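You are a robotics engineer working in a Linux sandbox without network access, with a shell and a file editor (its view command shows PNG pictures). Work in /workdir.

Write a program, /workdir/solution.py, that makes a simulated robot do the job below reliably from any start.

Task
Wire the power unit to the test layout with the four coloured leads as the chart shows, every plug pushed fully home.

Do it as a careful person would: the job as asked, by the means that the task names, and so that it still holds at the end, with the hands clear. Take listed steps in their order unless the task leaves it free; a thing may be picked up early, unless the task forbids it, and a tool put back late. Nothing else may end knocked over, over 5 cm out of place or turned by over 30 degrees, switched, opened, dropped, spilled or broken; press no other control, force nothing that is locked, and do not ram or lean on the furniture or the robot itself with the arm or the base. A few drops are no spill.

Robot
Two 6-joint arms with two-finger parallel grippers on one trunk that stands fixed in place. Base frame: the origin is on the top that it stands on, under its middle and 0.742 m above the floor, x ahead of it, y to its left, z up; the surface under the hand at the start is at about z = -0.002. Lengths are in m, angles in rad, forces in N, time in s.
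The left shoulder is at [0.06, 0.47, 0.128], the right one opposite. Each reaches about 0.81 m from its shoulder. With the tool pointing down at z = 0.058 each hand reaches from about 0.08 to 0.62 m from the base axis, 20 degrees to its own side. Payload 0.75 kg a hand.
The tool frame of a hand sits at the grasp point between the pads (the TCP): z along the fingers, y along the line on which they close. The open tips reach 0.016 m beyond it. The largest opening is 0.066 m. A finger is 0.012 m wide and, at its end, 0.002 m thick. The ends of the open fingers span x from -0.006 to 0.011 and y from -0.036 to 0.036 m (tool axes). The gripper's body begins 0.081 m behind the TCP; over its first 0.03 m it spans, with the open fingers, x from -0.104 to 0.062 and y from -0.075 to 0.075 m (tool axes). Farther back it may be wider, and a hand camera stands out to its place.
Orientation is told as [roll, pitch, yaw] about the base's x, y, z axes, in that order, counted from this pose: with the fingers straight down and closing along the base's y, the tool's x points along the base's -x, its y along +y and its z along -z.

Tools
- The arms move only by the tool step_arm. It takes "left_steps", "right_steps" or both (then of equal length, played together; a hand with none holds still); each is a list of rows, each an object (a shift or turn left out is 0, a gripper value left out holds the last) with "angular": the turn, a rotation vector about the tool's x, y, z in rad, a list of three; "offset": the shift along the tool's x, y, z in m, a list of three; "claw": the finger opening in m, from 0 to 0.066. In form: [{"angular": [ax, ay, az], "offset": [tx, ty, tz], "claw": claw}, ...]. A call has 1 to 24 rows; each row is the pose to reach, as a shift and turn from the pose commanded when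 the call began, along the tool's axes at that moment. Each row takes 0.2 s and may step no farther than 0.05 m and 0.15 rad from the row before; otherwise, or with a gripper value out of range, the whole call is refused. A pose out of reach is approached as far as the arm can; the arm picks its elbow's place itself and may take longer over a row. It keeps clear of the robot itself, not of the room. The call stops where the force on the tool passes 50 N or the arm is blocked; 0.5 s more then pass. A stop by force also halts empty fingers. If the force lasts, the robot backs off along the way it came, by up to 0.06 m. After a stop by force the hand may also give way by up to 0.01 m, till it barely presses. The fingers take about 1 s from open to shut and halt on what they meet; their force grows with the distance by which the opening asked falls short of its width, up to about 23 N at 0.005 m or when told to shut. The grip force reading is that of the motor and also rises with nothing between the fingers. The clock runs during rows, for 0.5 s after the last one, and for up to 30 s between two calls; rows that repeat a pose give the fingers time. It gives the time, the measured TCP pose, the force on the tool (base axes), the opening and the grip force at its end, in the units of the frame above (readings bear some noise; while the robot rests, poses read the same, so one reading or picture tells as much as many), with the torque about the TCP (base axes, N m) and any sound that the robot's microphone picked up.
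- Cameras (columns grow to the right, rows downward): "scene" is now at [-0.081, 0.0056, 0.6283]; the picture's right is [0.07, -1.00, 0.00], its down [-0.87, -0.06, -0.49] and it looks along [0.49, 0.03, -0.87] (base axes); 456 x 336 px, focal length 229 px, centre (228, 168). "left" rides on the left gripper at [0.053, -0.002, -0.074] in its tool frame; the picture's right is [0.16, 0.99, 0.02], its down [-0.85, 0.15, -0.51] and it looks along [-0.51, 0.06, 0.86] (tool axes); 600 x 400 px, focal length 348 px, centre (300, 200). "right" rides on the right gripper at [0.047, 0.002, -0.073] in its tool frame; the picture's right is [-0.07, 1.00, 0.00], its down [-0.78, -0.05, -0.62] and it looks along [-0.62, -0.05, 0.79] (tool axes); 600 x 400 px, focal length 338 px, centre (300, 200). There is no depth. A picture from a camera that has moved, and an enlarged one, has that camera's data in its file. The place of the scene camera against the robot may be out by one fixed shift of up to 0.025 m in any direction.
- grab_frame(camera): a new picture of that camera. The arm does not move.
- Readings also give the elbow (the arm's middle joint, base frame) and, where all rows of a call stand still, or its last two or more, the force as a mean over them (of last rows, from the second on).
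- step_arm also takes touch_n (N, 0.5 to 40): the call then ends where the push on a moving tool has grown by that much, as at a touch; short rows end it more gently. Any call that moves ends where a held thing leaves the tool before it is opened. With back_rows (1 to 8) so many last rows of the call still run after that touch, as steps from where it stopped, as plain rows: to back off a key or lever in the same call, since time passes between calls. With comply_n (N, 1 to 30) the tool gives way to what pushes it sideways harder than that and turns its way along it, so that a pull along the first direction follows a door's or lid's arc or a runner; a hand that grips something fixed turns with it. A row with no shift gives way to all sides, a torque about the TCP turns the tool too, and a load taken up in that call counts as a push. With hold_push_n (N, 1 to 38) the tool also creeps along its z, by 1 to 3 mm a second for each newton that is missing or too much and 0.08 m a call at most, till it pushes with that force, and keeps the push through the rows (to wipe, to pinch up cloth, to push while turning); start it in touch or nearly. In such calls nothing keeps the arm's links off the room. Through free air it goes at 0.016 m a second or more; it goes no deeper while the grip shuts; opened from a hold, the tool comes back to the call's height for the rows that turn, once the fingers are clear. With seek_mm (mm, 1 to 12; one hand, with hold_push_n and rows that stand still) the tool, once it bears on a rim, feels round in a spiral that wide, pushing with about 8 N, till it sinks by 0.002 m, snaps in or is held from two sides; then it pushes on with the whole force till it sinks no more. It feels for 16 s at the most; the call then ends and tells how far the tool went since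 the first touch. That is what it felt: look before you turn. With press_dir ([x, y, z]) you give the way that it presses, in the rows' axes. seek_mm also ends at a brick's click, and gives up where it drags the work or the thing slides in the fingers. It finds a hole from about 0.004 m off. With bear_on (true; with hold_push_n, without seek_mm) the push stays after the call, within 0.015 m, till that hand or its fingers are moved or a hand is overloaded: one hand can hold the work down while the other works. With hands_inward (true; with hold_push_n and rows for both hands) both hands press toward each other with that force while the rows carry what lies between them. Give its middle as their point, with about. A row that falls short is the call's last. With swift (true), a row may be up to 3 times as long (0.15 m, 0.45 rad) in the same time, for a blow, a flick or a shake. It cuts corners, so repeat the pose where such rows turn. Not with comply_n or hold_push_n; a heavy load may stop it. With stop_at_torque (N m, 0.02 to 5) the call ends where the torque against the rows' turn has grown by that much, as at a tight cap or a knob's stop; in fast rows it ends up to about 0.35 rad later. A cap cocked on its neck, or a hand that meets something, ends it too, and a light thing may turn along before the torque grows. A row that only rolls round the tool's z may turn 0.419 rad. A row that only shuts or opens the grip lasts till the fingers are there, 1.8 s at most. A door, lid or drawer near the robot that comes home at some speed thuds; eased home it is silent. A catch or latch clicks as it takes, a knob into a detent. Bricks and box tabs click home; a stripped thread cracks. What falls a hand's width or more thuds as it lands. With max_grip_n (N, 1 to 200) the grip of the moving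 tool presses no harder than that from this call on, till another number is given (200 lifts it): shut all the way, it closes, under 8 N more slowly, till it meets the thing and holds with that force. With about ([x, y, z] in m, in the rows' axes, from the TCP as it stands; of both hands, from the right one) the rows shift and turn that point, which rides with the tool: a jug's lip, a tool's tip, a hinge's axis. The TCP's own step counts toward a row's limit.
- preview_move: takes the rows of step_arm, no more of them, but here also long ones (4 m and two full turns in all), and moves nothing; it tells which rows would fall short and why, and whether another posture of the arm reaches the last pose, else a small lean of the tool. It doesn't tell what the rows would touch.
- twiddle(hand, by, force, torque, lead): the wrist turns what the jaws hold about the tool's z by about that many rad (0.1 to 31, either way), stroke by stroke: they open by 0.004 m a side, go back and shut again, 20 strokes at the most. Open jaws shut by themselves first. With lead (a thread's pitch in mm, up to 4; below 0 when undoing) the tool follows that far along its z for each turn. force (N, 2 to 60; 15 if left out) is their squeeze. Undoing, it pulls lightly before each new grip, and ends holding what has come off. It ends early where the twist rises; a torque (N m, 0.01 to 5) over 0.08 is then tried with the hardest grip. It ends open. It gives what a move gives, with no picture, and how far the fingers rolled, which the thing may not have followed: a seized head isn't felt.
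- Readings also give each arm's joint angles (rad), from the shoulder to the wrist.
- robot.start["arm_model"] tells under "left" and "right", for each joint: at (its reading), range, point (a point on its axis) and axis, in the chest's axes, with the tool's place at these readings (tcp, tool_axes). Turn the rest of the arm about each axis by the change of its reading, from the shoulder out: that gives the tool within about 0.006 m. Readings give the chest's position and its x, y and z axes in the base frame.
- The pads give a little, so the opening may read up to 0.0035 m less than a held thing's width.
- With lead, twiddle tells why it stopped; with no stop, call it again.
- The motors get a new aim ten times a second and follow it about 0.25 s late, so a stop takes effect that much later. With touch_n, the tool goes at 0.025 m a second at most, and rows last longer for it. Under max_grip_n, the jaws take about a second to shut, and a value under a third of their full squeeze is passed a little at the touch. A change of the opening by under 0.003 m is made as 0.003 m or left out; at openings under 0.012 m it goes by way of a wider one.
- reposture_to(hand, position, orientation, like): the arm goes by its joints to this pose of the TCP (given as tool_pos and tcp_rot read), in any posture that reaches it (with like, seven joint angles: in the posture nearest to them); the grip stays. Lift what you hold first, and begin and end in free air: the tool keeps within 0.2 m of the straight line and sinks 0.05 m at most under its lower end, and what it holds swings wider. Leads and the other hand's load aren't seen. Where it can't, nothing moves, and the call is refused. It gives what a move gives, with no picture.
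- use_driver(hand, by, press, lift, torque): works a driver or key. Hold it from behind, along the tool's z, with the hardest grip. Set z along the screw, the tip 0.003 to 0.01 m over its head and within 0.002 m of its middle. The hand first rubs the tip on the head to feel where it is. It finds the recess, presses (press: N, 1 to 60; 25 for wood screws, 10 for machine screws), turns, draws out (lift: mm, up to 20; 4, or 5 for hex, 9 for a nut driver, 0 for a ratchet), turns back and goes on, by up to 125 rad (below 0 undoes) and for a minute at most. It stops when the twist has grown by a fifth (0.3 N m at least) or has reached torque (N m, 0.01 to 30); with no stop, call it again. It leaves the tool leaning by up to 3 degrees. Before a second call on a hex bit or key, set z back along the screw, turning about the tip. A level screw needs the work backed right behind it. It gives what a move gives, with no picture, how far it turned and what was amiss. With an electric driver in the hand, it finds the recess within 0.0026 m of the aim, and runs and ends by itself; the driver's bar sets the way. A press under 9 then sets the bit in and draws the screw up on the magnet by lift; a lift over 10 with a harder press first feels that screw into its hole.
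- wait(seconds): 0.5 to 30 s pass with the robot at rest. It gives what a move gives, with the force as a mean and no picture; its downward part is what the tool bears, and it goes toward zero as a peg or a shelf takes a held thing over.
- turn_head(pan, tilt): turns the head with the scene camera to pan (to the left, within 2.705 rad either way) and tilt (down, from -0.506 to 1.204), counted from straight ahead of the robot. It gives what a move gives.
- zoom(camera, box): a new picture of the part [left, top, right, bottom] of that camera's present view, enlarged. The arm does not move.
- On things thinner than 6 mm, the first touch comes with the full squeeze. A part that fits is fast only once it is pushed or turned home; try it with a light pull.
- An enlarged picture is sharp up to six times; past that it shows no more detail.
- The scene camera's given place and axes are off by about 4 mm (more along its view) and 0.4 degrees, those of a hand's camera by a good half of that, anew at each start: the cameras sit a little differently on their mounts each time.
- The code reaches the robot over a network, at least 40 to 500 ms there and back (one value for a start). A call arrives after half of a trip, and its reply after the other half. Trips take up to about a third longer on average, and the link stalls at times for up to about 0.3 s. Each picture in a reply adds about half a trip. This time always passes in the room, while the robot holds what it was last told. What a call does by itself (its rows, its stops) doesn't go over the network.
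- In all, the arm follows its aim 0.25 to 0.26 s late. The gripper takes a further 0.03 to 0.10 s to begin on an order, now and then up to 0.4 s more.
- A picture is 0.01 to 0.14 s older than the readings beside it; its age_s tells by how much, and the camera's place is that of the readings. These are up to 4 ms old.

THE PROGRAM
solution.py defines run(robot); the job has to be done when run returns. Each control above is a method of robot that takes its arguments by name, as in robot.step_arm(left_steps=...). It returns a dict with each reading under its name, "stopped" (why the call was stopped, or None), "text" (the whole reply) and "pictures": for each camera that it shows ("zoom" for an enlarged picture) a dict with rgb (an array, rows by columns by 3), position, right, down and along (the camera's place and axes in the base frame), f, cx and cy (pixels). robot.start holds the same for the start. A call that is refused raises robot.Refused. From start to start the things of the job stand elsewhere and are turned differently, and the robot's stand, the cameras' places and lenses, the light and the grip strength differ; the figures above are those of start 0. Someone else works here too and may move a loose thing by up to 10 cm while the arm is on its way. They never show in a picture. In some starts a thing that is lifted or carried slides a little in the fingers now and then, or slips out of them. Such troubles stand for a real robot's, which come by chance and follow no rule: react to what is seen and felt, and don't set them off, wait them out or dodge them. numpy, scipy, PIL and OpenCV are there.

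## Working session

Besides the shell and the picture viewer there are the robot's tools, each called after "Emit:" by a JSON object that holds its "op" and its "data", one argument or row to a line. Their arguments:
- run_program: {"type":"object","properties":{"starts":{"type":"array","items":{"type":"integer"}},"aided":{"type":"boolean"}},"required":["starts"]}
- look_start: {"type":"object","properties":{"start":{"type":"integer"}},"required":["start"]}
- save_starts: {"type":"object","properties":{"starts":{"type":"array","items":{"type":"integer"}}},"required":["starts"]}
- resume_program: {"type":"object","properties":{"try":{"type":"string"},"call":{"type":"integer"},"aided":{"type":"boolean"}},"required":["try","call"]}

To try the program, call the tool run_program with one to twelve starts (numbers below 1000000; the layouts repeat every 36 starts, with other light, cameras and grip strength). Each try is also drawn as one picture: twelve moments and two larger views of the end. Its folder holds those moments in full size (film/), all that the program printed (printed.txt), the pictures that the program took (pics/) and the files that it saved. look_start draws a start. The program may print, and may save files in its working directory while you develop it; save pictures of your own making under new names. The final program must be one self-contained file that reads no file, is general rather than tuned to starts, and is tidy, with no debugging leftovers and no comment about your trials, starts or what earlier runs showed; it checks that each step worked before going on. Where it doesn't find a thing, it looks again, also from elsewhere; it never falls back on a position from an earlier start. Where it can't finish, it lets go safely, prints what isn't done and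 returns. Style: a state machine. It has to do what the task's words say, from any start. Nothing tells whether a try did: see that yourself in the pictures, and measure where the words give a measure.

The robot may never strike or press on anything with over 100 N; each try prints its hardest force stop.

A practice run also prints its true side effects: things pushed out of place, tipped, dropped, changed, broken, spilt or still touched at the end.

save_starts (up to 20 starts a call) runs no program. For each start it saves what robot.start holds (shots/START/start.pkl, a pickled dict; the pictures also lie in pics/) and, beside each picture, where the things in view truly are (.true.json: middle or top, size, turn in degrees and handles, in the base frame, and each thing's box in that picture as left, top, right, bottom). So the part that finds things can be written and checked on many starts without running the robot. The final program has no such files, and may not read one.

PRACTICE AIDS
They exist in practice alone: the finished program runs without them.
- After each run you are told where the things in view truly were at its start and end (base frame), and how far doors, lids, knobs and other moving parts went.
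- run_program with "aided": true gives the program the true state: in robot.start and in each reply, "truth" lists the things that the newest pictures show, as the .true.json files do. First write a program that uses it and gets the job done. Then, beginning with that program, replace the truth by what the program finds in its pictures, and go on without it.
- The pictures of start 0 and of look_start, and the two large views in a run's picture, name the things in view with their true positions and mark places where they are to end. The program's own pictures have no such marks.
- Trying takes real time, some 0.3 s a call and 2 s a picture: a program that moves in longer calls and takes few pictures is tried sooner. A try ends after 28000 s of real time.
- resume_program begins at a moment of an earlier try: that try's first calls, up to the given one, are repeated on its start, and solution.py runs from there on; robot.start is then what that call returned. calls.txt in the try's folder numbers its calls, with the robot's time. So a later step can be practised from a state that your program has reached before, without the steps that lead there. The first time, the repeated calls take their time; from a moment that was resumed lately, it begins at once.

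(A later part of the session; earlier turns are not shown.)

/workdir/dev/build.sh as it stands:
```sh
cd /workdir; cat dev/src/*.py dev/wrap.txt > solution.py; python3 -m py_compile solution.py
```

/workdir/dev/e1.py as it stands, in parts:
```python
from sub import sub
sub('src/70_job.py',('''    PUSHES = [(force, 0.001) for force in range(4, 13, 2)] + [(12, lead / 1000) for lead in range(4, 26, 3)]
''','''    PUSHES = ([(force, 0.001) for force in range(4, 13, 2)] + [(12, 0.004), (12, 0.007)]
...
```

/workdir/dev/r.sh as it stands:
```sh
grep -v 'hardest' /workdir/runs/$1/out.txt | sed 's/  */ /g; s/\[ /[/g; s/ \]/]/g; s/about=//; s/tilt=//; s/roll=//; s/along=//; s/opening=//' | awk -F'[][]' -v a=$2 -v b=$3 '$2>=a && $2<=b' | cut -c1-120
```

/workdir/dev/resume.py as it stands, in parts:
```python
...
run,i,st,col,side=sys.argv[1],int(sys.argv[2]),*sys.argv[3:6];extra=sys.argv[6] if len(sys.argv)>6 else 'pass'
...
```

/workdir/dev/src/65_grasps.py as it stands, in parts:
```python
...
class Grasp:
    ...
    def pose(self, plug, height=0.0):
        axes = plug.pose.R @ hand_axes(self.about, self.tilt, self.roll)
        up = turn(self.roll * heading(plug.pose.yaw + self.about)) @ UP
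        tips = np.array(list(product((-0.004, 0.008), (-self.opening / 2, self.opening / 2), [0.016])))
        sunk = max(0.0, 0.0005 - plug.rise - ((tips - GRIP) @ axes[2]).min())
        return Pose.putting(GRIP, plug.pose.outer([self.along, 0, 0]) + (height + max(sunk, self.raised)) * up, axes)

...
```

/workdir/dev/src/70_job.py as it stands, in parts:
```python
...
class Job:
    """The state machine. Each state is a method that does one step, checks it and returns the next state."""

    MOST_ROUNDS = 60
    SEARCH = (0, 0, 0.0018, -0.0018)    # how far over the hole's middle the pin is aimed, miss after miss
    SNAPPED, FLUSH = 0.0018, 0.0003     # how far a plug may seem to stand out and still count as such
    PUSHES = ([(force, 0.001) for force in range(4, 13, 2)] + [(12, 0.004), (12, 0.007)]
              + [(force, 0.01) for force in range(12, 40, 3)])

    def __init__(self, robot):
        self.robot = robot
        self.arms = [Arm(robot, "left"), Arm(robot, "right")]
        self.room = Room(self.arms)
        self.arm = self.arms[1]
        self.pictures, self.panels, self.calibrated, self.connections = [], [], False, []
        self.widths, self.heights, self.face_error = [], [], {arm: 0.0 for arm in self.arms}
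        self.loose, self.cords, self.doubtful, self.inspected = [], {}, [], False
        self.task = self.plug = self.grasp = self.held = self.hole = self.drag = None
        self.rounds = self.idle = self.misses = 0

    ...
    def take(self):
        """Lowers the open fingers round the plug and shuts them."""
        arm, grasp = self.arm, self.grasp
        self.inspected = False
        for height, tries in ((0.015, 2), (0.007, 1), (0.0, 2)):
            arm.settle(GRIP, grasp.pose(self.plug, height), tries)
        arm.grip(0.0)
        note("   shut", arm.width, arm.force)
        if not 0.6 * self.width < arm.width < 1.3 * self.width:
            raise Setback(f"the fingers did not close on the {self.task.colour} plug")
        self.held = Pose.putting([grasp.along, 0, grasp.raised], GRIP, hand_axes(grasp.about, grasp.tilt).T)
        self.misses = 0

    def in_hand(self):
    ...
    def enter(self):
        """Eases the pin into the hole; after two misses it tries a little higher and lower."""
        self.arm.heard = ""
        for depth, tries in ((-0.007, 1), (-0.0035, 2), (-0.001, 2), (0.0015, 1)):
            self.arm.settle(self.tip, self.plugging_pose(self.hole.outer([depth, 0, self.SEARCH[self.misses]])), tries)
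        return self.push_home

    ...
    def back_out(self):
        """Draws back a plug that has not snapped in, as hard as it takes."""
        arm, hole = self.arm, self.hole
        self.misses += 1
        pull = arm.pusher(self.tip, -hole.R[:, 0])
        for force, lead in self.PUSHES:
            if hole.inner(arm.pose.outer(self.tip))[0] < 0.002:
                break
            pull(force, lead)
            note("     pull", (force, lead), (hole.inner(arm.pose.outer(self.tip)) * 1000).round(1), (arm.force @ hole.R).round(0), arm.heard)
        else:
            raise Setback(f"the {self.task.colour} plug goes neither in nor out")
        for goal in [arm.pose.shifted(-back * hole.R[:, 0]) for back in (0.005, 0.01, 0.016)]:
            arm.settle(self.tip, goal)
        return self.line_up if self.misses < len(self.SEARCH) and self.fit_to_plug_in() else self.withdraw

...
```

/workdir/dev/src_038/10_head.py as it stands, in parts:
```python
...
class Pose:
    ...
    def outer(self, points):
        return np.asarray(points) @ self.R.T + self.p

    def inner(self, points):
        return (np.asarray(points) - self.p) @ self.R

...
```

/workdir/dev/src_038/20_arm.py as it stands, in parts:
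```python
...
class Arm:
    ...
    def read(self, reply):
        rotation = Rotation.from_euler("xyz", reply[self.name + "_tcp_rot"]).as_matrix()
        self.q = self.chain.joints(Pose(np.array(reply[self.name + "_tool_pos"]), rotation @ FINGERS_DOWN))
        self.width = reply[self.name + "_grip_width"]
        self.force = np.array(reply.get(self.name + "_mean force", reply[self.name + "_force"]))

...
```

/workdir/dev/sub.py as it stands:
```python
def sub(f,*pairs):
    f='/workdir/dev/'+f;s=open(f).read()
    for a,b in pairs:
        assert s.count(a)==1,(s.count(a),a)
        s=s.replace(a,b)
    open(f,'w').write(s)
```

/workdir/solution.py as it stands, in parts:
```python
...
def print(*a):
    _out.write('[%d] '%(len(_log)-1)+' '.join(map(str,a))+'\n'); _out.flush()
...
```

View /workdir/tmp/m.png

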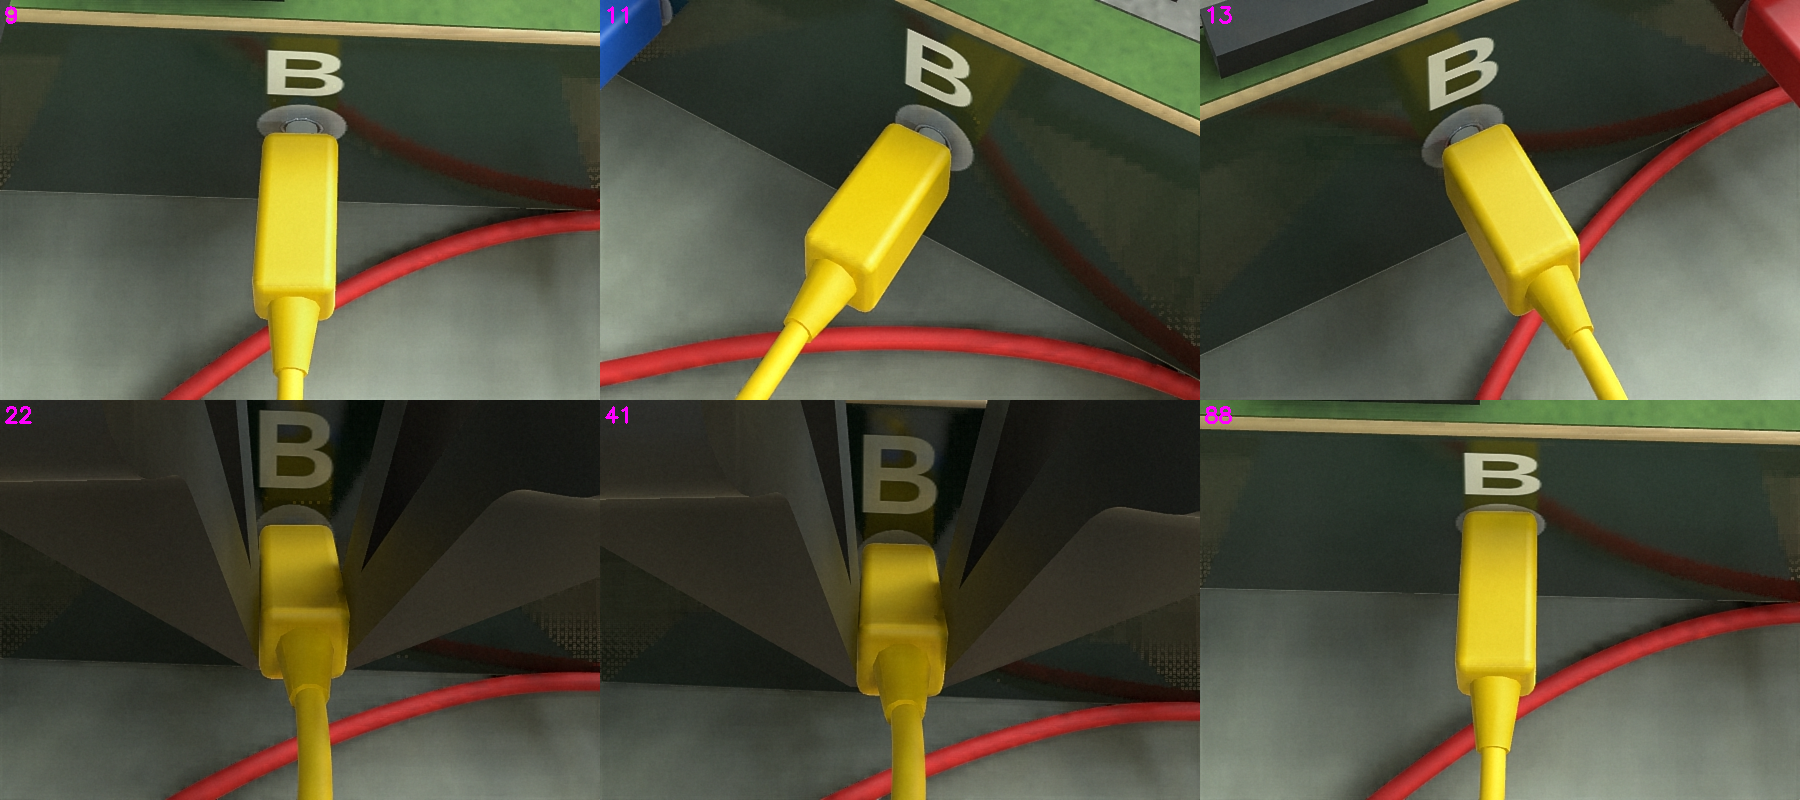

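```bash
cd /workdir/dev; cat > t18.py <<'E'
import re,glob,sys,numpy as np
rows=[]
num=lambda s:[float(x) for x in re.findall(r'-?\d+\.?\d*',s)]
for r in sorted(glob.glob('/workdir/runs/02[5-9]*')+glob.glob('/workdir/runs/03[0-8]*')+[x for a in sys.argv[1:] for x in glob.glob(f'/workdir/runs/{a}*')]):
    try: L=open(r+'/out.txt').read().split('\n')
    except: continue
    out=[];f=None
    for l in L:
        if ' held ' in l: held=num(l[l.index('held'):])
        if ' hole ' in l: hole=num(l[l.index('hole'):])
        if '== push_home' in l:
            w=re.findall(r"'([^']*)'",l)
            if not w: break
            who=w[0][0]+w[1][0].upper()+l.split()[3][0];f=0;done=False;P=[];h0=held
        if '  push ' in l and not done:
            b=re.findall(r'\[([^\]]*)\]',l);P.append(num(b[1]))
            if 'snap' in l: done=True
            else: f=max(f,-float(b[2].split()[0]))
        if 'PUSHED' in l:
            P=np.array(P);inn=P[P[:,0]>2.2]
            if len(inn): out.append((r[-12:],who,done,f,inn[0],P[-1],h0,held,hole))
    if len(out)>6:
        m=np.median([o[3] for o in out])
        rows+=[(o[3]-m,m)+o for o in out]
rows.sort(key=lambda o:-o[0])
for o in rows[:25]: print(f'{o[0]:5.1f} {o[1]:4.1f}',o[2],o[3],o[4],'in',o[6],'end',o[7],'held',o[8][:6],'after',o[9][3:6],'hole',o[10][1:])
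A=np.array([[o[0],o[6][1],o[6][2],o[8][4],o[9][4]-o[8][4],o[9][3]-o[8][3],o[7][2]-o[6][2]] for o in rows]);print(len(A))
for k,n in enumerate('y z tilt dpitch dyaw dz'.split(),1):
    s=A[np.argsort(A[:,k])];print(n,[f'{c[:,k].mean():.1f}:{c[:,0].mean():.1f}' for c in np.array_split(s,10)])
E
python3 t18.py
```

```text
 14.0 14.0 026_start121 gPl True in [ 2.8 -1.  -1. ] end [15.6 -1.2 -1.3] held [1.1, -0.6, 1.2, 1.0, 31.0, 1.1] after [-2.3, 28.4, -0.5] hole [0.0, 0.1, 0.0]
 14.0 17.0 038_start201 yTr False in [ 2.7 -0.2  1. ] end [ 5.7 -0.4  0.9] held [3.1, -0.2, -1.8, 0.1, 8.7, 0.7] after [-0.3, 7.6, 0.9] hole [-0.0, 0.0, 0.2]
 14.0 17.0 038_start201 yTr False in [ 2.3 -0.5  0.9] end [ 5.9 -0.5  0.9] held [2.9, -0.3, -1.5, -0.3, 9.9, -1.0] after [-0.5, 8.1, 0.7] hole [-0.0, 0.1, 0.1]
 12.0 17.0 038_start201 yTr False in [ 2.9 -0.4  1.3] end [ 6.  -0.7  1.1] held [2.9, -0.2, -1.6, -0.2, 9.1, 0.3] after [-0.1, 7.9, 0.7] hole [-0.0, 0.1, 0.1]
 11.0 17.0 038_start201 yTr True in [ 3.2 -0.1  0.8] end [ 8.8 -0.2  1.1] held [2.1, -0.3, -1.6, -0.2, 17.1, 0.4] after [-1.7, 20.5, -1.7] hole [0.0, -0.1, 0.0]
 10.5 14.5 036_start180 gPl True in [ 2.6 -1.1 -0.9] end [10.8 -1.6  1. ] held [1.2, -0.6, -0.4, 0.1, 22.6, -0.1] after [4.9, 22.9, 2.5] hole [-0.0, -0.4, -0.8]
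  9.0 16.0 031_start159 bTr False in [ 3.6 -0.4  0.5] end [6.3 0.4 0.2] held [3.1, 0.0, -2.1, -0.4, 15.8, 0.6] after [-0.9, 16.1, 0.1] hole [-0.0, 0.0, -0.4]
  7.0 17.0 026_start140 gPl True in [ 2.4 -0.2 -0.7] end [ 7.7 -0.2 -1.1] held [1.5, 0.3, 0.4, 0.7, 21.5, 0.8] after [0.5, 15.6, 0.3] hole [0.0, 0.1, -0.5]
  7.0 16.0 038_start194 bTr True in [ 2.4 -1.2  0.6] end [10.3 -0.3  0.6] held [1.6, -1.1, -1.2, 0.1, 19.8, 0.8] after [-0.3, 20.6, -0.1] hole [-0.0, 0.0, -0.3]
  6.0  6.0 /025_start86 rTr True in [ 7.7 -0.4  1.4] end [ 7.7 -0.4  1.4] held [1.3, -0.2, 0.3, -0.5, 15.7, -0.0] after [-0.2, 13.8, 0.6] hole [-0.0, 0.0, 0.0]
  5.5 11.5 038_start200 gTr True in [2.4 0.7 0.6] end [ 9.6 -0.1 -0.3] held [2.1, -0.2, -1.1, 0.3, 20.0, -0.1] after [0.1, 20.4, -0.5] hole [0.0, 0.3, 0.2]
  5.5 11.5 038_start200 bPl True in [ 2.8 -0.4 -0.2] end [ 9.3 -0.8 -0.6] held [0.7, -0.3, -0.3, 0.8, 27.3, 0.6] after [0.8, 23.9, 0.4] hole [-0.0, -0.1, -0.5]
  4.5  9.5 026_start132 yPl True in [ 2.5 -0.4  0.6] end [ 7.7 -0.5  0.8] held [2.9, 0.6, -0.9, -0.0, 19.9, 0.6] after [-0.0, 17.7, 0.4] hole [-0.0, 0.0, -1.0]
  3.5 11.5 /025_start73 yPl True in [ 2.5 -0.6  0. ] end [ 8.2 -0.8  0.2] held [0.7, -2.0, 1.7, 0.0, 23.3, 1.1] after [0.3, 21.9, 1.0] hole [0.0, -0.5, 1.1]
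  3.5 14.5 /025_start85 rTr True in [2.4 0.1 0.4] end [7.7 0.1 0.5] held [0.8, -0.2, 1.1, -0.3, 23.3, 0.5] after [-0.5, 21.6, 0.5] hole [-0.0, 0.0, 0.0]
  3.5 14.5 /025_start85 gPl True in [ 3.1 -0.9 -0.2] end [ 8.5 -1.  -0.4] held [-3.3, -0.4, 0.3, 0.1, 29.0, 0.0] after [0.0, 28.4, -0.2] hole [0.0, 0.1, -0.2]
  3.5 14.5 /025_start85 yPl True in [ 2.4 -1.   0.5] end [ 7.2 -1.2  0.6] held [2.4, -0.3, -0.8, -0.2, 22.6, -0.2] after [-0.0, 20.0, 0.1] hole [-0.0, 0.0, -0.5]
  3.5 15.5 031_start146 gPl True in [ 2.5 -0.1  0.1] end [7.8 0.  0.4] held [1.7, 0.2, 0.8, 0.5, 23.8, -0.1] after [0.4, 22.2, -0.9] hole [0.0, 0.0, -0.8]
  3.5 12.5 031_start155 gPl True in [2.8 0.2 1. ] end [8.  0.3 1. ] held [1.8, -0.2, 0.1, 0.6, 23.3, 0.5] after [0.6, 23.2, 0.2] hole [-0.0, 0.2, -0.5]
  3.5 17.5 031_start158 bTr True in [ 3.6  0.2 -0.4] end [10.  -0.4 -0.2] held [1.8, -1.4, -1.4, -0.7, 21.0, -1.0] after [-1.4, 21.3, -0.6] hole [-0.0, 0.0, -0.1]
  3.5 17.5 036_start184 gTr True in [3.  0.5 0.5] end [8.  0.5 0.3] held [2.1, -0.5, 0.1, 0.1, 19.4, -0.4] after [0.1, 15.1, 0.0] hole [0.0, -0.5, -0.5]
  3.5 17.5 036_start184 rTr True in [ 2.4  0.3 -0.1] end [7.5 0.8 0.1] held [0.5, -0.5, 1.0, -0.0, 21.1, 0.3] after [-0.4, 15.6, -0.0] hole [0.0, -0.4, -0.3]
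  3.0  8.0 026_start134 yTr True in [2.5 0.1 1.7] end [ 8.7 -0.1  1.3] held [0.8, 0.7, 1.0, -0.4, 21.1, -0.3] after [-0.3, 19.0, -2.0] hole [-0.0, -0.2, -0.2]
  3.0 15.0 026_start135 yTr True in [3.4 0.8 0.3] end [8.8 1.1 0.1] held [0.9, 0.5, 0.5, -0.6, 21.1, -0.3] after [-0.8, 19.7, -0.2] hole [-0.0, 0.1, -0.7]
  3.0 13.0 026_start139 yPl True in [ 2.8  0.4 -0.2] end [ 7.7  0.5 -0.5] held [1.7, 0.3, -1.1, 0.1, 21.8, 0.4] after [-0.0, 17.7, 0.1] hole [0.0, -0.6, -1.2]
396
y ['-0.8:0.6', '-0.4:0.9', '-0.3:-0.3', '-0.2:0.4', '-0.1:0.1', '0.0:-0.8', '0.1:-0.2', '0.2:0.3', '0.4:-0.1', '0.7:0.2']
z ['-0.4:0.7', '-0.1:-0.2', '0.1:-0.1', '0.2:-0.1', '0.3:0.1', '0.4:0.4', '0.6:0.3', '0.7:-0.2', '0.9:0.2', '1.3:0.1']
tilt ['14.1:1.7', '19.0:0.2', '20.1:0.0', '20.5:-0.5', '21.0:-0.2', '21.4:-0.5', '21.8:-0.4', '22.2:-0.3', '22.7:0.5', '26.4:0.6']
dpitch ['-4.8:0.4', '-2.5:0.2', '-1.8:0.8', '-1.4:-0.1', '-1.1:0.8', '-0.8:-0.5', '-0.5:-0.2', '-0.2:-0.5', '0.1:-0.1', '1.3:0.3']
dyaw ['-0.8:1.0', '-0.3:0.6', '-0.2:0.8', '-0.1:-0.3', '-0.0:0.2', '0.1:-0.1', '0.1:-0.3', '0.2:-0.0', '0.3:-0.1', '0.7:-0.6']
dz ['-0.5:0.3', '-0.3:0.4', '-0.2:0.1', '-0.2:-0.0', '-0.1:-0.1', '-0.0:-0.2', '0.0:0.8', '0.1:-0.7', '0.1:0.1', '0.3:0.5']
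```

```bash
cd /workdir/dev; cat > /tmp/e.py <<'E'
from sub import sub
sub('src/70_job.py',
("    SEARCH = (0, 0, 0.0018, -0.0018)    # how far over the hole's middle the pin is aimed, miss after miss\n",
 "    SEARCH = (0, 0.0018, -0.0018, 0)    # how far over the hole's middle the pin is aimed after each miss\n"),
("self.task = self.plug = self.grasp = self.held = self.hole = self.drag = None","self.task = self.plug = self.grasp = self.held = self.hole = self.aside = self.drag = None"),
("""grasp.tilt).T)
        self.misses = 0
""","""grasp.tilt).T)
        self.misses, self.aside = 0, (0, 0)
"""),
('''        """Eases the pin into the hole; after two misses it tries a little higher and lower."""
''','''        """Eases the pin into the hole."""
'''),
("self.hole.outer([depth, 0, self.SEARCH[self.misses]])","self.hole.outer([depth, *self.aside])"),
('''        """Draws back a plug that has not snapped in, as hard as it takes."""
        arm, hole = self.arm, self.hole
''','''        """Draws back a plug that has not snapped in. One that jammed off centre is next aimed to the other side."""
        arm, hole = self.arm, self.hole
        depth, *off_centre = hole.inner(arm.pose.outer(self.tip))
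        self.aside = -np.clip(off_centre, -0.001, 0.001) if depth > 0.003 else (0, self.SEARCH[self.misses])
'''))
E
python3 - < /tmp/e.py; sed -i 's/j.heights=\[D\[.bench.\]\];/&j.aside=(0,0);/' resume.py; python3 resume.py 038_start201 321 back_out yellow right "j.hole=j.task.socket;j.stop=j.begin_round"
```

```text
(no output)
```

Emit:
{"op": "resume_program", "data": {
  "try": "038_start201",
  "call": 321
}}

```text
start 201: the program ran to its end; ended at 759 s after 100 calls; force stops 0; side effects: none; picture: runs/047_start201/film.png
truly, at the start (base frame, m): red lead middle [0.313, -0.038, -0.006]; red plug middle [0.341, 0.249, -0.002], turned 77.0 degrees; red plug middle [0.298, -0.332, -0.002], turned 108.0 degrees; blue lead middle [0.128, -0.005, -0.006]; green lead middle [0.319, 0.106, -0.005]; green plug middle [0.343, 0.401, -0.002], turned 24.0 degrees; green plug middle [0.288, -0.186, -0.002], turned 164.0 degrees; yellow plug middle [0.291, 0.358, -0.002], turned 70.0 degrees; test layout chart middle [0.603, 0.068, 0.128], turned -91.0 degrees; grey model paint pot middle [0.593, -0.239, 0.015], turned 108.0 degrees
truly, at the end (base frame, m): red lead middle [0.317, 0.006, 0.002]; red plug middle [0.332, 0.247, 0.0], turned 146.0 degrees; red plug middle [0.357, -0.072, 0.024], turned -151.0 degrees; blue lead middle [0.156, 0.064, -0.003]; green lead middle [0.308, 0.101, -0.002]; green plug middle [0.343, 0.396, -0.002], turned -169.0 degrees; yellow lead middle [0.169, 0.134, -0.005]; yellow plug middle [0.29, -0.054, -0.002], turned -178.0 degrees; test layout chart middle [0.603, 0.068, 0.128], turned -91.0 degrees; black bogie middle [0.244, 0.029, -0.318], turned -92.0 degrees; black bogie middle [0.355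, 0.026, -0.318], turned -92.0 degrees; upturned model wagon middle [0.262, -0.209, -0.302], turned -92.0 degrees; yellow model paint pot middle [0.586, -0.313, 0.015], turned 1.0 degrees; wagon kit board middle [0.297, -0.21, -0.325], turned -92.0 degrees; steel wheelset middle [0.369, -0.248, -0.315], turned -92.0 degrees; tank engine leaflet middle [0.589, -0.174, -0.211], turned -92.0 degrees
```

```bash
cd /workdir/dev; sh r.sh 047_start201 0 70 | grep -v ' pull '; python3 resume.py 038_start204 832 scan_bench blue left "j.run();return"
```

```text
[3] == back_out
[12] settle [0. 2.1 2.9] [1. 2. -0.] 0.8
[13] settle [-0.3 -0.3 -0.6] [2. 4. -1.] 0.2
[14] settle [-0.5 -0.1 -1.] [2. 4. -1.] 0.2
[14] == line_up
[16] settle [0.7 -0.3 -0.6] [-0. -1. -1.] 0.2
[17] held yellow [3. -0.3 -1.5] ypr [-0.4 9.7 -0.9] w 12.13 m 0.90 0.0109
[17] hole 0.96 [-0. 0. -0.4]
[17] == enter
[18] settle [-2.2 -0.9 -1.9] [2. 3. -0.] 0.6
[19] settle [-0.5 0.3 0.2] [1. 3. -0.] 0.3
[20] settle [0.6 0.6 1.2] [1. 3. 0.] 0.4
[21] settle [0.2 0.7 1.2] [1. 2. -1.] 0.5
[22] settle [1.1 1.2 1.1] [-0. 2. -1.] 0.4
[22] == push_home
[23] push (4, 0.001) [0.5 -1.1 -2.] [-2. 2. 0.] 
[24] push (6, 0.001) [0.5 -1.1 -2.] [-6. 1. -0.] 
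[25] push (8, 0.001) [0.5 -1.2 -2.] [-9. 1. -0.] 
[26] push (10, 0.001) [0.5 -1.3 -2.] [-10. 1. -1.] 
[27] push (12, 0.001) [0.5 -1.3 -2.] [-11. 3. -0.] 
[28] push (12, 0.004) [0.5 -1.8 -1.7] [-13. -0. -2.] 
[30] held yellow [3.1 -0.3 -1.9] ypr [-0.3 8.1 -0.8] w 12.13 m 0.81 0.0109
[30] PUSHED 1 False [-8. -0.4 -2.8] 0.0
[30] == back_out
[31] settle [-1.4 -0.5 0.] [0. 0. -1.] 0.5
[32] settle [-0.7 -1.4 0.2] [2. 2. -1.] 0.8
[33] settle [-0.5 1.6 -1.6] [2. 4. -1.] 0.4
[33] == line_up
[35] settle [-0.1 0.8 0.5] [-2. -3. -0.] 0.3
[36] held yellow [3.2 -0.3 -1.8] ypr [-0.3 9. -1.] w 12.13 m 0.84 0.0109
[36] hole 0.96 [-0. -0.2 -0.6]
[36] == enter
[37] settle [0.1 -1. 0.7] [-1. -2. 0.] 0.3
[38] settle [0.1 1.6 -0.] [-2. -3. -0.] 0.5
[39] settle [0. -0.2 -1.1] [-2. -3. -0.] 0.3
[40] settle [-0.5 1.1 -0.5] [-2. -4. -0.] 0.6
[41] settle [-0.7 0.8 0.5] [-2. -3. 0.] 0.5
[42] settle [1.4 -0.2 0.3] [-2. -5. 1.] 0.4
[42] == push_home
[43] push (4, 0.001) [1.9 -0.3 1.6] [-4. -1. 0.] 
[44] push (6, 0.001) [2.7 -0.1 1.4] [-7. -2. 1.] 
[45] push (8, 0.001) [3.1 -0.2 1.5] [-9. -3. 1.] 
[46] push (10, 0.001) [3.3 -0.2 1.9] [-12. -3. 1.] 
[47] push (12, 0.001) [3.7 -0.3 1.7] [-14. -2. 3.] 
[48] push (12, 0.004) [3.8 -0.3 1.8] [-17. -5. 1.] 
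[49] push (12, 0.007) [4. -0.2 1.5] [-18. -8. 3.] 
[50] push (12, 0.01) [4.2 -0.2 1.4] [-20. -9. 4.] 
[51] push (15, 0.01) [4.4 -0.2 1.5] [-24. -10. 2.] 
[52] push (18, 0.01) [4.4 -0.2 1.5] [-24. -11. 1.] 
[53] push (21, 0.01) [4.4 -0.2 1.5] [-24. -9. 0.] 
[54] push (24, 0.01) [4.2 -0.2 1.5] [-25. -8. -1.] 
[55] push (27, 0.01) [4.2 -0.3 1.5] [-26. -9. -1.] 
[56] push (30, 0.01) [4.6 -0.3 1.5] [-29. -12. -0.] 
[57] push (33, 0.01) [4.8 -0.2 1.5] [-30. -13. -2.] 
[58] push (36, 0.01) [4.8 -0.2 1.6] [-31. -13. -1.] 
[59] push (39, 0.01) [5.2 -0.3 1.8] [-32. -15. -2.] 
[61] held yellow [2.6 -0.3 -1.3] ypr [-0.9 9.5 -1.1] w 12.13 m 0.82 0.0109
[61] PUSHED 2 False [-3.8 0.1 1.9] 0.0
[61] == back_out
```

Emit:
{"op": "resume_program", "data": {
  "try": "038_start204",
  "call": 832
}}

```text
start 204: the program ran to its end; ended at 1653 s after 166 calls; force stops 0; side effects: none; picture: runs/048_start204/film.png
truly, at the start (base frame, m): red lead middle [0.305, 0.011, 0.003]; red plug middle [0.343, 0.296, 0.006], turned -125.0 degrees; red plug middle [0.284, -0.271, 0.006], turned 61.0 degrees; blue lead middle [0.102, 0.128, 0.002]; blue plug middle [0.221, 0.361, 0.006], turned 13.0 degrees; blue plug middle [0.051, -0.14, 0.006], turned 104.0 degrees; green lead middle [0.284, 0.169, 0.002]; green plug middle [0.372, 0.416, 0.006], turned 98.0 degrees; green plug middle [0.243, -0.095, 0.006], turned 24.0 degrees; yellow lead middle [0.19, 0.142, 0.002]; yellow plug middle [0.309, 0.396, 0.006], turned 16.0 degrees; yellow plug middle [0.174, -0.147, 0.006], turned 130.0 degrees; brown model paint pot middle [0.574, -0.394, 0.022], turned -122.0 degrees; test layout chart middle [0.603, 0.102, 0.127], turned -96.0 degrees; yellow model paint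 pot middle [0.581, -0.347, 0.022], turned -90.0 degrees
truly, at the end (base frame, m): red lead middle [0.298, 0.175, 0.009]; red plug middle [0.395, 0.412, 0.032], turned 141.0 degrees; red plug middle [0.347, -0.058, 0.032], turned -19.0 degrees; blue lead middle [0.242, 0.205, 0.01]; blue plug middle [0.389, 0.361, 0.032], turned -15.0 degrees; blue plug middle [0.36, 0.071, 0.032], turned -69.0 degrees; green lead middle [0.261, 0.101, 0.014]; green plug middle [0.384, 0.309, 0.033], turned -11.0 degrees; green plug middle [0.34, -0.123, 0.032], turned -100.0 degrees; yellow lead middle [0.247, 0.105, 0.009]; yellow plug middle [0.379, 0.258, 0.032], turned -157.0 degrees; yellow plug middle [0.354, 0.006, 0.032], turned -47.0 degrees; yellow model paint pot middle [0.581, -0.347, 0.022], turned -90.0 degrees; brown model paint pot middle [0.574, -0.394, 0.022], turned -122.0 degrees; grey model paint pot middle [0.575, -0.243, 0.022], turned 43.0 degrees; blue model paint pot middle [0.627, -0.305, 0.022], turned -30.0 degrees
```

```bash
cd /workdir/dev; sh r.sh 048_start204 0 700 | grep -v -e settle -e ' push ' -e ' press ' -e begin_round | head -90
```

```text
[3] == scan_bench left ('blue', 'power unit')
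[13] == choose left ('blue', 'power unit')
[13] == scan_bench left ('blue', 'power unit')
[17] spot blue [0.171 -0.393 0.005] blue [164.9 -392.9 7.1] ypr [-169.8 0.7 -2.4] w 12.63 m 0.96
[25] == choose right ('blue', 'power unit')
[25] option blue None
[25] == aim_at_cord right ('blue', 'power unit')
[28] cord off 0.001008736505838392
[28] == drag_clear right ('blue', 'power unit')
[28] drag [0.2047 -0.3852 0.0165] [0.1394 -0.1986 0.0437]
[39] shut 0.0017 [-0.4 1.36 5.27]
[41] == let_go right ('blue', 'power unit')
[45] == scan_bench right ('blue', 'power unit')
[56] == choose left ('blue', 'power unit')
[56] == scan_bench left ('blue', 'power unit')
[61] spot blue [0.1 -0.198 0.005] blue [100.1 -196.5 6.5] ypr [156.1 0.8 -1.4] w 12.45 m 1.00
[67] == choose right ('blue', 'power unit')
[67] option blue Grasp(0, 0.38, 0, -0.002, 0.027, raised=0.0, heedless=False)
[67] == approach right ('blue', 'power unit')
[71] seen blue [100.3 -196.9 6.5] ypr [155.8 0.4 0.1] w 12.47 m 1.00
[73] seen blue [100.3 -197.2 6.2] ypr [155.8 0.1 -0.6] w 12.46 m 1.00
[73] both blue [99.8 -196.8 5.5] ypr [155.9 -0.9 -0.1] w 12.52 m 0.99 bench 0.0004
[73] == pick_up right ('blue', 'power unit')
[78] shut 0.0112 [-0.45 -1.1 0.03]
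[80] held blue [1.7 -0.7 -1.8] ypr [0.2 21.7 0.1] w 12.52 m 0.95 0.0112
[80] == lay_down right ('blue', 'power unit')
[80] lay at [0.17 0.005 0.0061] 1.1
[84] == let_go right ('blue', 'power unit')
[87] == scan_bench right ('blue', 'power unit')
[92] spot blue [0.173 0.009 0.005] blue [173.6 15. 14.5] ypr [-122. 33.5 39.9] w 12.45 m 0.30
[101] spot blue [0.168 0.002 0.005] blue [168.5 3.5 5.8] ypr [61.8 1.1 2.] w 12.40 m 1.00
[101] == choose left ('blue', 'power unit')
[101] option blue Grasp(0, 0.38, 0, -0.002, 0.027, raised=0.0, heedless=False)
[101] == approach left ('blue', 'power unit')
[104] seen blue [168.2 4.1 6.3] ypr [62.4 0.3 0.1] w 12.55 m 0.99
[106] seen blue [168. 4.1 6.4] ypr [62.3 -0.1 0.] w 12.54 m 1.00
[106] both blue [168.1 4.1 6.3] ypr [62.2 -0.1 0.1] w 12.56 m 1.00 bench -0.0002
[106] == pick_up left ('blue', 'power unit')
[111] shut 0.0112 [-1.19 -0.03 4.88]
[113] held blue [3. 0.5 -1.9] ypr [0.4 22.7 0.4] w 12.52 m 0.91 0.0112
[113] == carry left ('blue', 'power unit')
[115] == line_up left ('blue', 'power unit')
[118] held blue [2.4 0.4 -1.6] ypr [0.5 18. 0.4] w 12.52 m 0.77 0.0112
[118] hole 0.92 [0. -0.2 -0.8]
[121] held blue [2.4 0.4 -1.6] ypr [0.5 17.7 0.5] w 12.52 m 0.80 0.0112
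[121] hole 0.97 [0. -0.3 -0.7]
[121] == enter left ('blue', 'power unit')
[126] == push_home left ('blue', 'power unit')
[136] held blue [2.6 0.4 -2.1] ypr [0.2 13.9 0.] w 12.52 m 0.80 0.0112
[136] PUSHED 0 True [0.6 0.3 -0.2] 0.0
[136] == press_flush left ('blue', 'power unit')
[141] == release left ('blue', 'power unit')
[144] == check_socket left ('blue', 'power unit')
[147] seat blue [-0. -0.4 -0.] gap -0.36 1.0
[147] == check_socket left ('blue', 'power unit')
[149] seat yellow [-0.5 0. 0.] gap -0.3 1.0
[149] == check_socket left ('yellow', 'power unit')
[151] seat green [-0.2 -0.4 0.] gap -0.35 1.0
[151] == check_socket left ('green', 'power unit')
[153] seat blue [-0.1 -0.2 -0.] gap -0.37 1.0
[153] == check_socket left ('blue', 'power unit')
[155] seat red [-0.3 -0.4 -0.] gap -0.23 1.0
[155] == check_socket left ('red', 'power unit')
[159] seat green [-0.1 0.3 0.] gap -0.19 1.0
[159] == check_socket right ('green', 'test layout')
[161] seat red [-0.4 0.3 0.] gap -0.01 1.0
[161] == check_socket right ('red', 'test layout')
[163] seat yellow [-0.5 -0.2 0.1] gap -0.05 1.0
[163] == check_socket right ('yellow', 'test layout')
[165] seat blue [-0.6 0.2 0.] gap 0.08 1.0
[165] == finish right ('blue', 'test layout')
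[166] All four leads are wired as the chart shows.
[166] cpu 8.674107552
```

```bash
cd /workdir/dev; cat > /tmp/e.py <<'E'
from sub import sub
sub('src/70_job.py',
('''        """Draws back a plug that has not snapped in. One that jammed off centre is next aimed to the other side."""
        arm, hole = self.arm, self.hole
        depth, *off_centre = hole.inner(arm.pose.outer(self.tip))
        self.aside = -np.clip(off_centre, -0.001, 0.001) if depth > 0.003 else (0, self.SEARCH[self.misses])
''','''        """Draws back a plug that has not snapped in, and chooses where to aim it next.

        After a jam off centre that is a little to the other side; after a well-aimed miss, higher or lower.
        """
        arm, hole = self.arm, self.hole
        place = hole.inner(arm.pose.outer(self.tip))
        if place[0] > 0.003:
            self.aside = -np.clip(place[1:], -0.0005, 0.0005)
        elif np.linalg.norm(place[1:] - self.aside) < 0.0013:
            self.aside = (0, self.SEARCH[self.misses])
'''))
E
python3 - < /tmp/e.py; sh r.sh 047_start201 61 100 | grep -v -e settle;  python3 resume.py 038_start201 321 back_out yellow right "j.hole=j.task.socket;j.stop=j.begin_round"
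```

```text
[61] held yellow [2.6 -0.3 -1.3] ypr [-0.9 9.5 -1.1] w 12.13 m 0.82 0.0109
[61] PUSHED 2 False [-3.8 0.1 1.9] 0.0
[61] == back_out
[62] pull (4, 0.001) [4.6 0.3 1.6] [5. 2. 2.] 
[63] pull (6, 0.001) [4.6 0.3 1.7] [7. 1. 1.] 
[64] pull (8, 0.001) [4.6 0.4 1.7] [9. 2. 4.] 
[65] pull (10, 0.001) [4.6 0.4 1.6] [9. 1. 2.] 
[66] pull (12, 0.001) [4.5 0.4 1.6] [13. -1. -3.] 
[67] pull (12, 0.004) [4.5 0.4 1.5] [13. 3. 2.] 
[68] pull (12, 0.007) [4.5 0.4 1.6] [16. 5. 2.] 
[69] pull (12, 0.01) [4.5 0.4 1.7] [18. 8. 0.] 
[70] pull (15, 0.01) [-62.6 25. -4.] [3. 3. 0.] 
[73] == line_up
[76] held yellow [2.9 -0.3 -1.4] ypr [-0.4 9.4 -1.2] w 12.13 m 0.85 0.0109
[76] hole 0.95 [-0. -0.2 -0.5]
[76] == enter
[82] == push_home
[83] push (4, 0.001) [0.2 -1.9 -2.5] [-6. -3. 1.] 
[84] push (6, 0.001) [0.3 -2. -2.5] [-8. -2. 3.] 
[85] push (8, 0.001) [0.3 -2. -2.5] [-11. -3. 1.] 
[86] push (10, 0.001) [0.3 -2. -2.5] [-12. -3. 1.] 
[87] push (12, 0.001) [0.5 -2.2 -2.3] [-15. -3. 3.] 
[88] push (12, 0.004) [0.6 -2.2 -2.3] [-15. -3. 3.] 
[90] held yellow [2.8 -0.3 -1.4] ypr [-0.3 9.1 -1.2] w 12.13 m 0.78 0.0109
[90] PUSHED 3 False [-8.1 -2.8 -1.2] 0.0
[90] == back_out
[93] == withdraw
[94] == lay_down
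[94] lay at [0.29 -0.055 -0.0022] 0.0
[97] == let_go
[100] cpu 1.802878828
```

Emit:
{"op": "resume_program", "data": {
  "try": "038_start201",
  "call": 321
}}

```text
start 201: the program ran to its end; ended at 678 s after 50 calls; force stops 0; side effects: none; picture: runs/049_start201/film.png
truly, at the start (base frame, m): red lead middle [0.313, -0.038, -0.006]; red plug middle [0.341, 0.249, -0.002], turned 77.0 degrees; red plug middle [0.298, -0.332, -0.002], turned 108.0 degrees; blue lead middle [0.128, -0.005, -0.006]; green lead middle [0.319, 0.106, -0.005]; green plug middle [0.343, 0.401, -0.002], turned 24.0 degrees; green plug middle [0.288, -0.186, -0.002], turned 164.0 degrees; yellow plug middle [0.291, 0.358, -0.002], turned 70.0 degrees; test layout chart middle [0.603, 0.068, 0.128], turned -91.0 degrees; grey model paint pot middle [0.593, -0.239, 0.015], turned 108.0 degrees
truly, at the end (base frame, m): red lead middle [0.317, 0.006, 0.003]; red plug middle [0.332, 0.247, 0.0], turned 146.0 degrees; red plug middle [0.357, -0.072, 0.024], turned -152.0 degrees; blue lead middle [0.158, 0.064, -0.002]; blue plug middle [0.361, 0.054, 0.024], turned 166.0 degrees; green lead middle [0.308, 0.101, -0.001]; green plug middle [0.343, 0.396, -0.002], turned -173.0 degrees; green plug middle [0.355, -0.135, 0.024], turned -168.0 degrees; yellow lead middle [0.196, 0.145, -0.001]; yellow plug middle [0.359, -0.009, 0.024], turned 175.0 degrees; test layout chart middle [0.603, 0.068, 0.128], turned -91.0 degrees; yellow model paint pot middle [0.586, -0.313, 0.015], turned 1.0 degrees
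```

```bash
cd /workdir/dev; sh r.sh 049_start201 0 170 | grep -v ' pull '
```

```text
[3] == back_out
[12] settle [0.2 3.6 4.] [1. 1. -1.] 1.2
[13] settle [-0.8 -0.8 -0.1] [2. 3. -1.] 0.2
[14] settle [-0.3 -0.3 -1.] [2. 4. -1.] 0.3
[14] == line_up
[16] settle [-0.7 0.1 -1.7] [-0. -0. -1.] 0.4
[17] held yellow [2.8 -0.2 -1.2] ypr [-0.5 10.1 -1.1] w 12.13 m 0.86 0.0109
[17] hole 0.96 [-0. 0. -0.5]
[17] == enter
[18] settle [-2.2 -1.4 -2.4] [2. 3. -0.] 0.3
[19] settle [0.5 0.1 0.5] [1. 3. -0.] 0.7
[20] settle [0.5 1.5 3.4] [1. 3. -0.] 0.8
[21] settle [1.1 0.9 -0.4] [1. 2. -1.] 0.6
[22] settle [1.6 -0. -2.1] [-0. -0. -4.] 1.1
[22] == push_home
[23] push (4, 0.001) [2.2 -0.3 1.3] [-3. 2. 1.] 
[24] push (6, 0.001) [2.4 -0.5 1.5] [-6. 1. -6.] 
[25] push (8, 0.001) [2.4 -0.3 1.3] [-7. 2. -2.] 
[26] push (10, 0.001) [2.4 -0.4 1.5] [-9. 2. -4.] 
[27] push (12, 0.001) [2.9 -0.5 1.5] [-10. 3. -3.] 
[28] push (12, 0.004) [2.9 -0.5 1.5] [-11. 3. -2.] 
[29] push (12, 0.007) [3.8 -0.4 1.3] [-14. -1. 0.] 
[30] push (12, 0.01) [4.1 -0.6 1.4] [-17. -5. 2.] 
[31] push (15, 0.01) [4.2 -0.6 1.4] [-19. -2. 2.] 
[32] push (18, 0.01) [4.4 -0.7 1.3] [-21. -5. 2.] 
[33] push (21, 0.01) [4.5 -0.8 1.3] [-21. -4. 2.] 
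[34] push (24, 0.01) [4.9 -0.7 1.3] [-22. -4. 1.] 
[35] push (27, 0.01) [5.3 -0.8 1.3] [-25. -5. 0.] 
[36] push (30, 0.01) [7.4 -0.6 1.3] [-23. -5. -1.] 
[37] push (33, 0.01) [8.5 -0.6 1.2] [-24. -7. -1.] snap
[39] held yellow [2.6 -0.2 -0.8] ypr [-0.4 9.9 -1.3] w 12.13 m 0.86 0.0109
[39] PUSHED 1 True [-0.5 -0.3 1.5] 0.0
[39] == press_flush
[40] press 10 [8. -0.3 1.6] [-12. -0. 1.]
[41] press 16 [8.1 -0.5 1.6] [-16. -1. 2.]
[42] press 21 [8.1 -0.7 1.5] [-21. -2. -2.]
[43] press 25 [8.1 -0.7 1.5] [-20. -2. -2.]
[44] == release
[46] settle [-1.3 -0.5 -0.7] [1. 2. -1.] 1.1
[47] settle [0.1 0.3 -1.1] [1. 2. -0.] 0.7
[47] == check_socket
[50] seat yellow [0.1 -0.2 0.] gap -0.45 0.94
[50] cpu 1.300853688
```

```bash
cd /workdir/dev; cat wrap.txt; cat fitj2.py | head -60; cat st.py | head -30
```

```text
# ---- development wrapper
import pickle as _pickle, builtins as _b, traceback as _tb, time as _time
np.set_printoptions(precision=4,suppress=True,linewidth=200)
_out=open('out.txt','w'); _log=[]
def print(*a):
    _out.write('[%d] '%(len(_log)-1)+' '.join(map(str,a))+'\n'); _out.flush()
note=print
def say(g): return '%s %s ypr %s w %.2f m %.2f'%(g.colour,(g.pose.p*1000).round(1),Rotation.from_matrix(g.pose.R@turn([g.roll,0,0])).as_euler('ZYX',degrees=True).round(1),g.width*1000,g.match)
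def keep(j): _pickle.dump(({a.name:a.errors for a in j.arms},[p.values for p in j.panels]),open('cal.pkl','wb'));_pickle.dump({a.name:a.whites for a in j.arms},open('whites.pkl','wb'))
class _Rec:
    def __init__(s,robot):
        s.r=robot; s.start=robot.start; s.Refused=robot.Refused; s.f=open('log.pkl','wb'); s.put('start',{},robot.start)
    def put(s,n,k,o):
        d={a:b for a,b in o.items() if a!='pictures'}
        d['pictures']={c:{a:b for a,b in p.items() if a!='rgb'} for c,p in o.get('pictures',{}).items()}
        _log.append(n); _pickle.dump((n,k,d),s.f); s.f.flush()
        if 'truth' in o: s.truth=o['truth']
        for line in o['text'].split('\n') if n in('step_arm','wait') else []:
            if not line.startswith(('t:','left_','right_','chest','head','left joints','right joints','stops so','heard: snap','hardest press')): print('   !!',line)
    def __getattr__(s,n):
        def f(**k):
            o=getattr(s.r,n)(**k); s.put(n,k,o); return o
        return f
_run=run
def run(robot):
    try: _run(_Rec(robot))
    except Exception:
        print(_tb.format_exc()); _b.print(_tb.format_exc()[-600:])
    print('cpu',_time.process_time())
import sys
sys.path.insert(0,'dev')
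from base import *
np.set_printoptions(precision=2,suppress=True,linewidth=220)
for run,h,sl in(('runs/006_start0','right',slice(48,72)),('runs/005_start24','right',slice(0,16)),('runs/005_start24','right',slice(30,50))):
    L=pickle.load(open(run+'/log.pkl','rb'));st=L[0][2]
    k=Kin(st,h);cm=[(i,c[h]) for i,c in L[-1][2]][sl]
    qp=None
    for i,c in cm:
        o=L[i][2];q=jq(o,h);qc=k.ik(*c,q)
        T=k.fk(q,True)[2].T@np.r_[o.get(h+'_mean force',o[h+'_force']),o[h+'_torque']]
        if qp is not None:print(' '.join('%5.0f'%x for x in (qc-qcp)*1000),'|',' '.join('%5.0f'%x for x in (q-qp)*1000),'|',' '.join('%4.0f'%x for x in (q-qc)*1000),'|',' '.join('%5.2f'%x for x in T))
        qp=q;qcp=qc
    print()
import re,sys,numpy as np
for pre in sys.argv[1:]:
    import glob;E={}
    for f in glob.glob(f'/workdir/runs/{pre}*/out.txt'):
        st=None
        for l in open(f):
            if '== ' in l: st=l.split()[2]
            if 'settle' in l:
                v=[np.array(x.split(),float) for x in re.findall(r'\[([^\]]*)\]',l)[1:3]]
                if np.linalg.norm(v[1])<4: E.setdefault(st,[]).append(np.linalg.norm(v[0]))
    print(pre,{k:(len(v),np.percentile(v,[50,90,99,100]).round(1).tolist()) for k,v in E.items()})
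```

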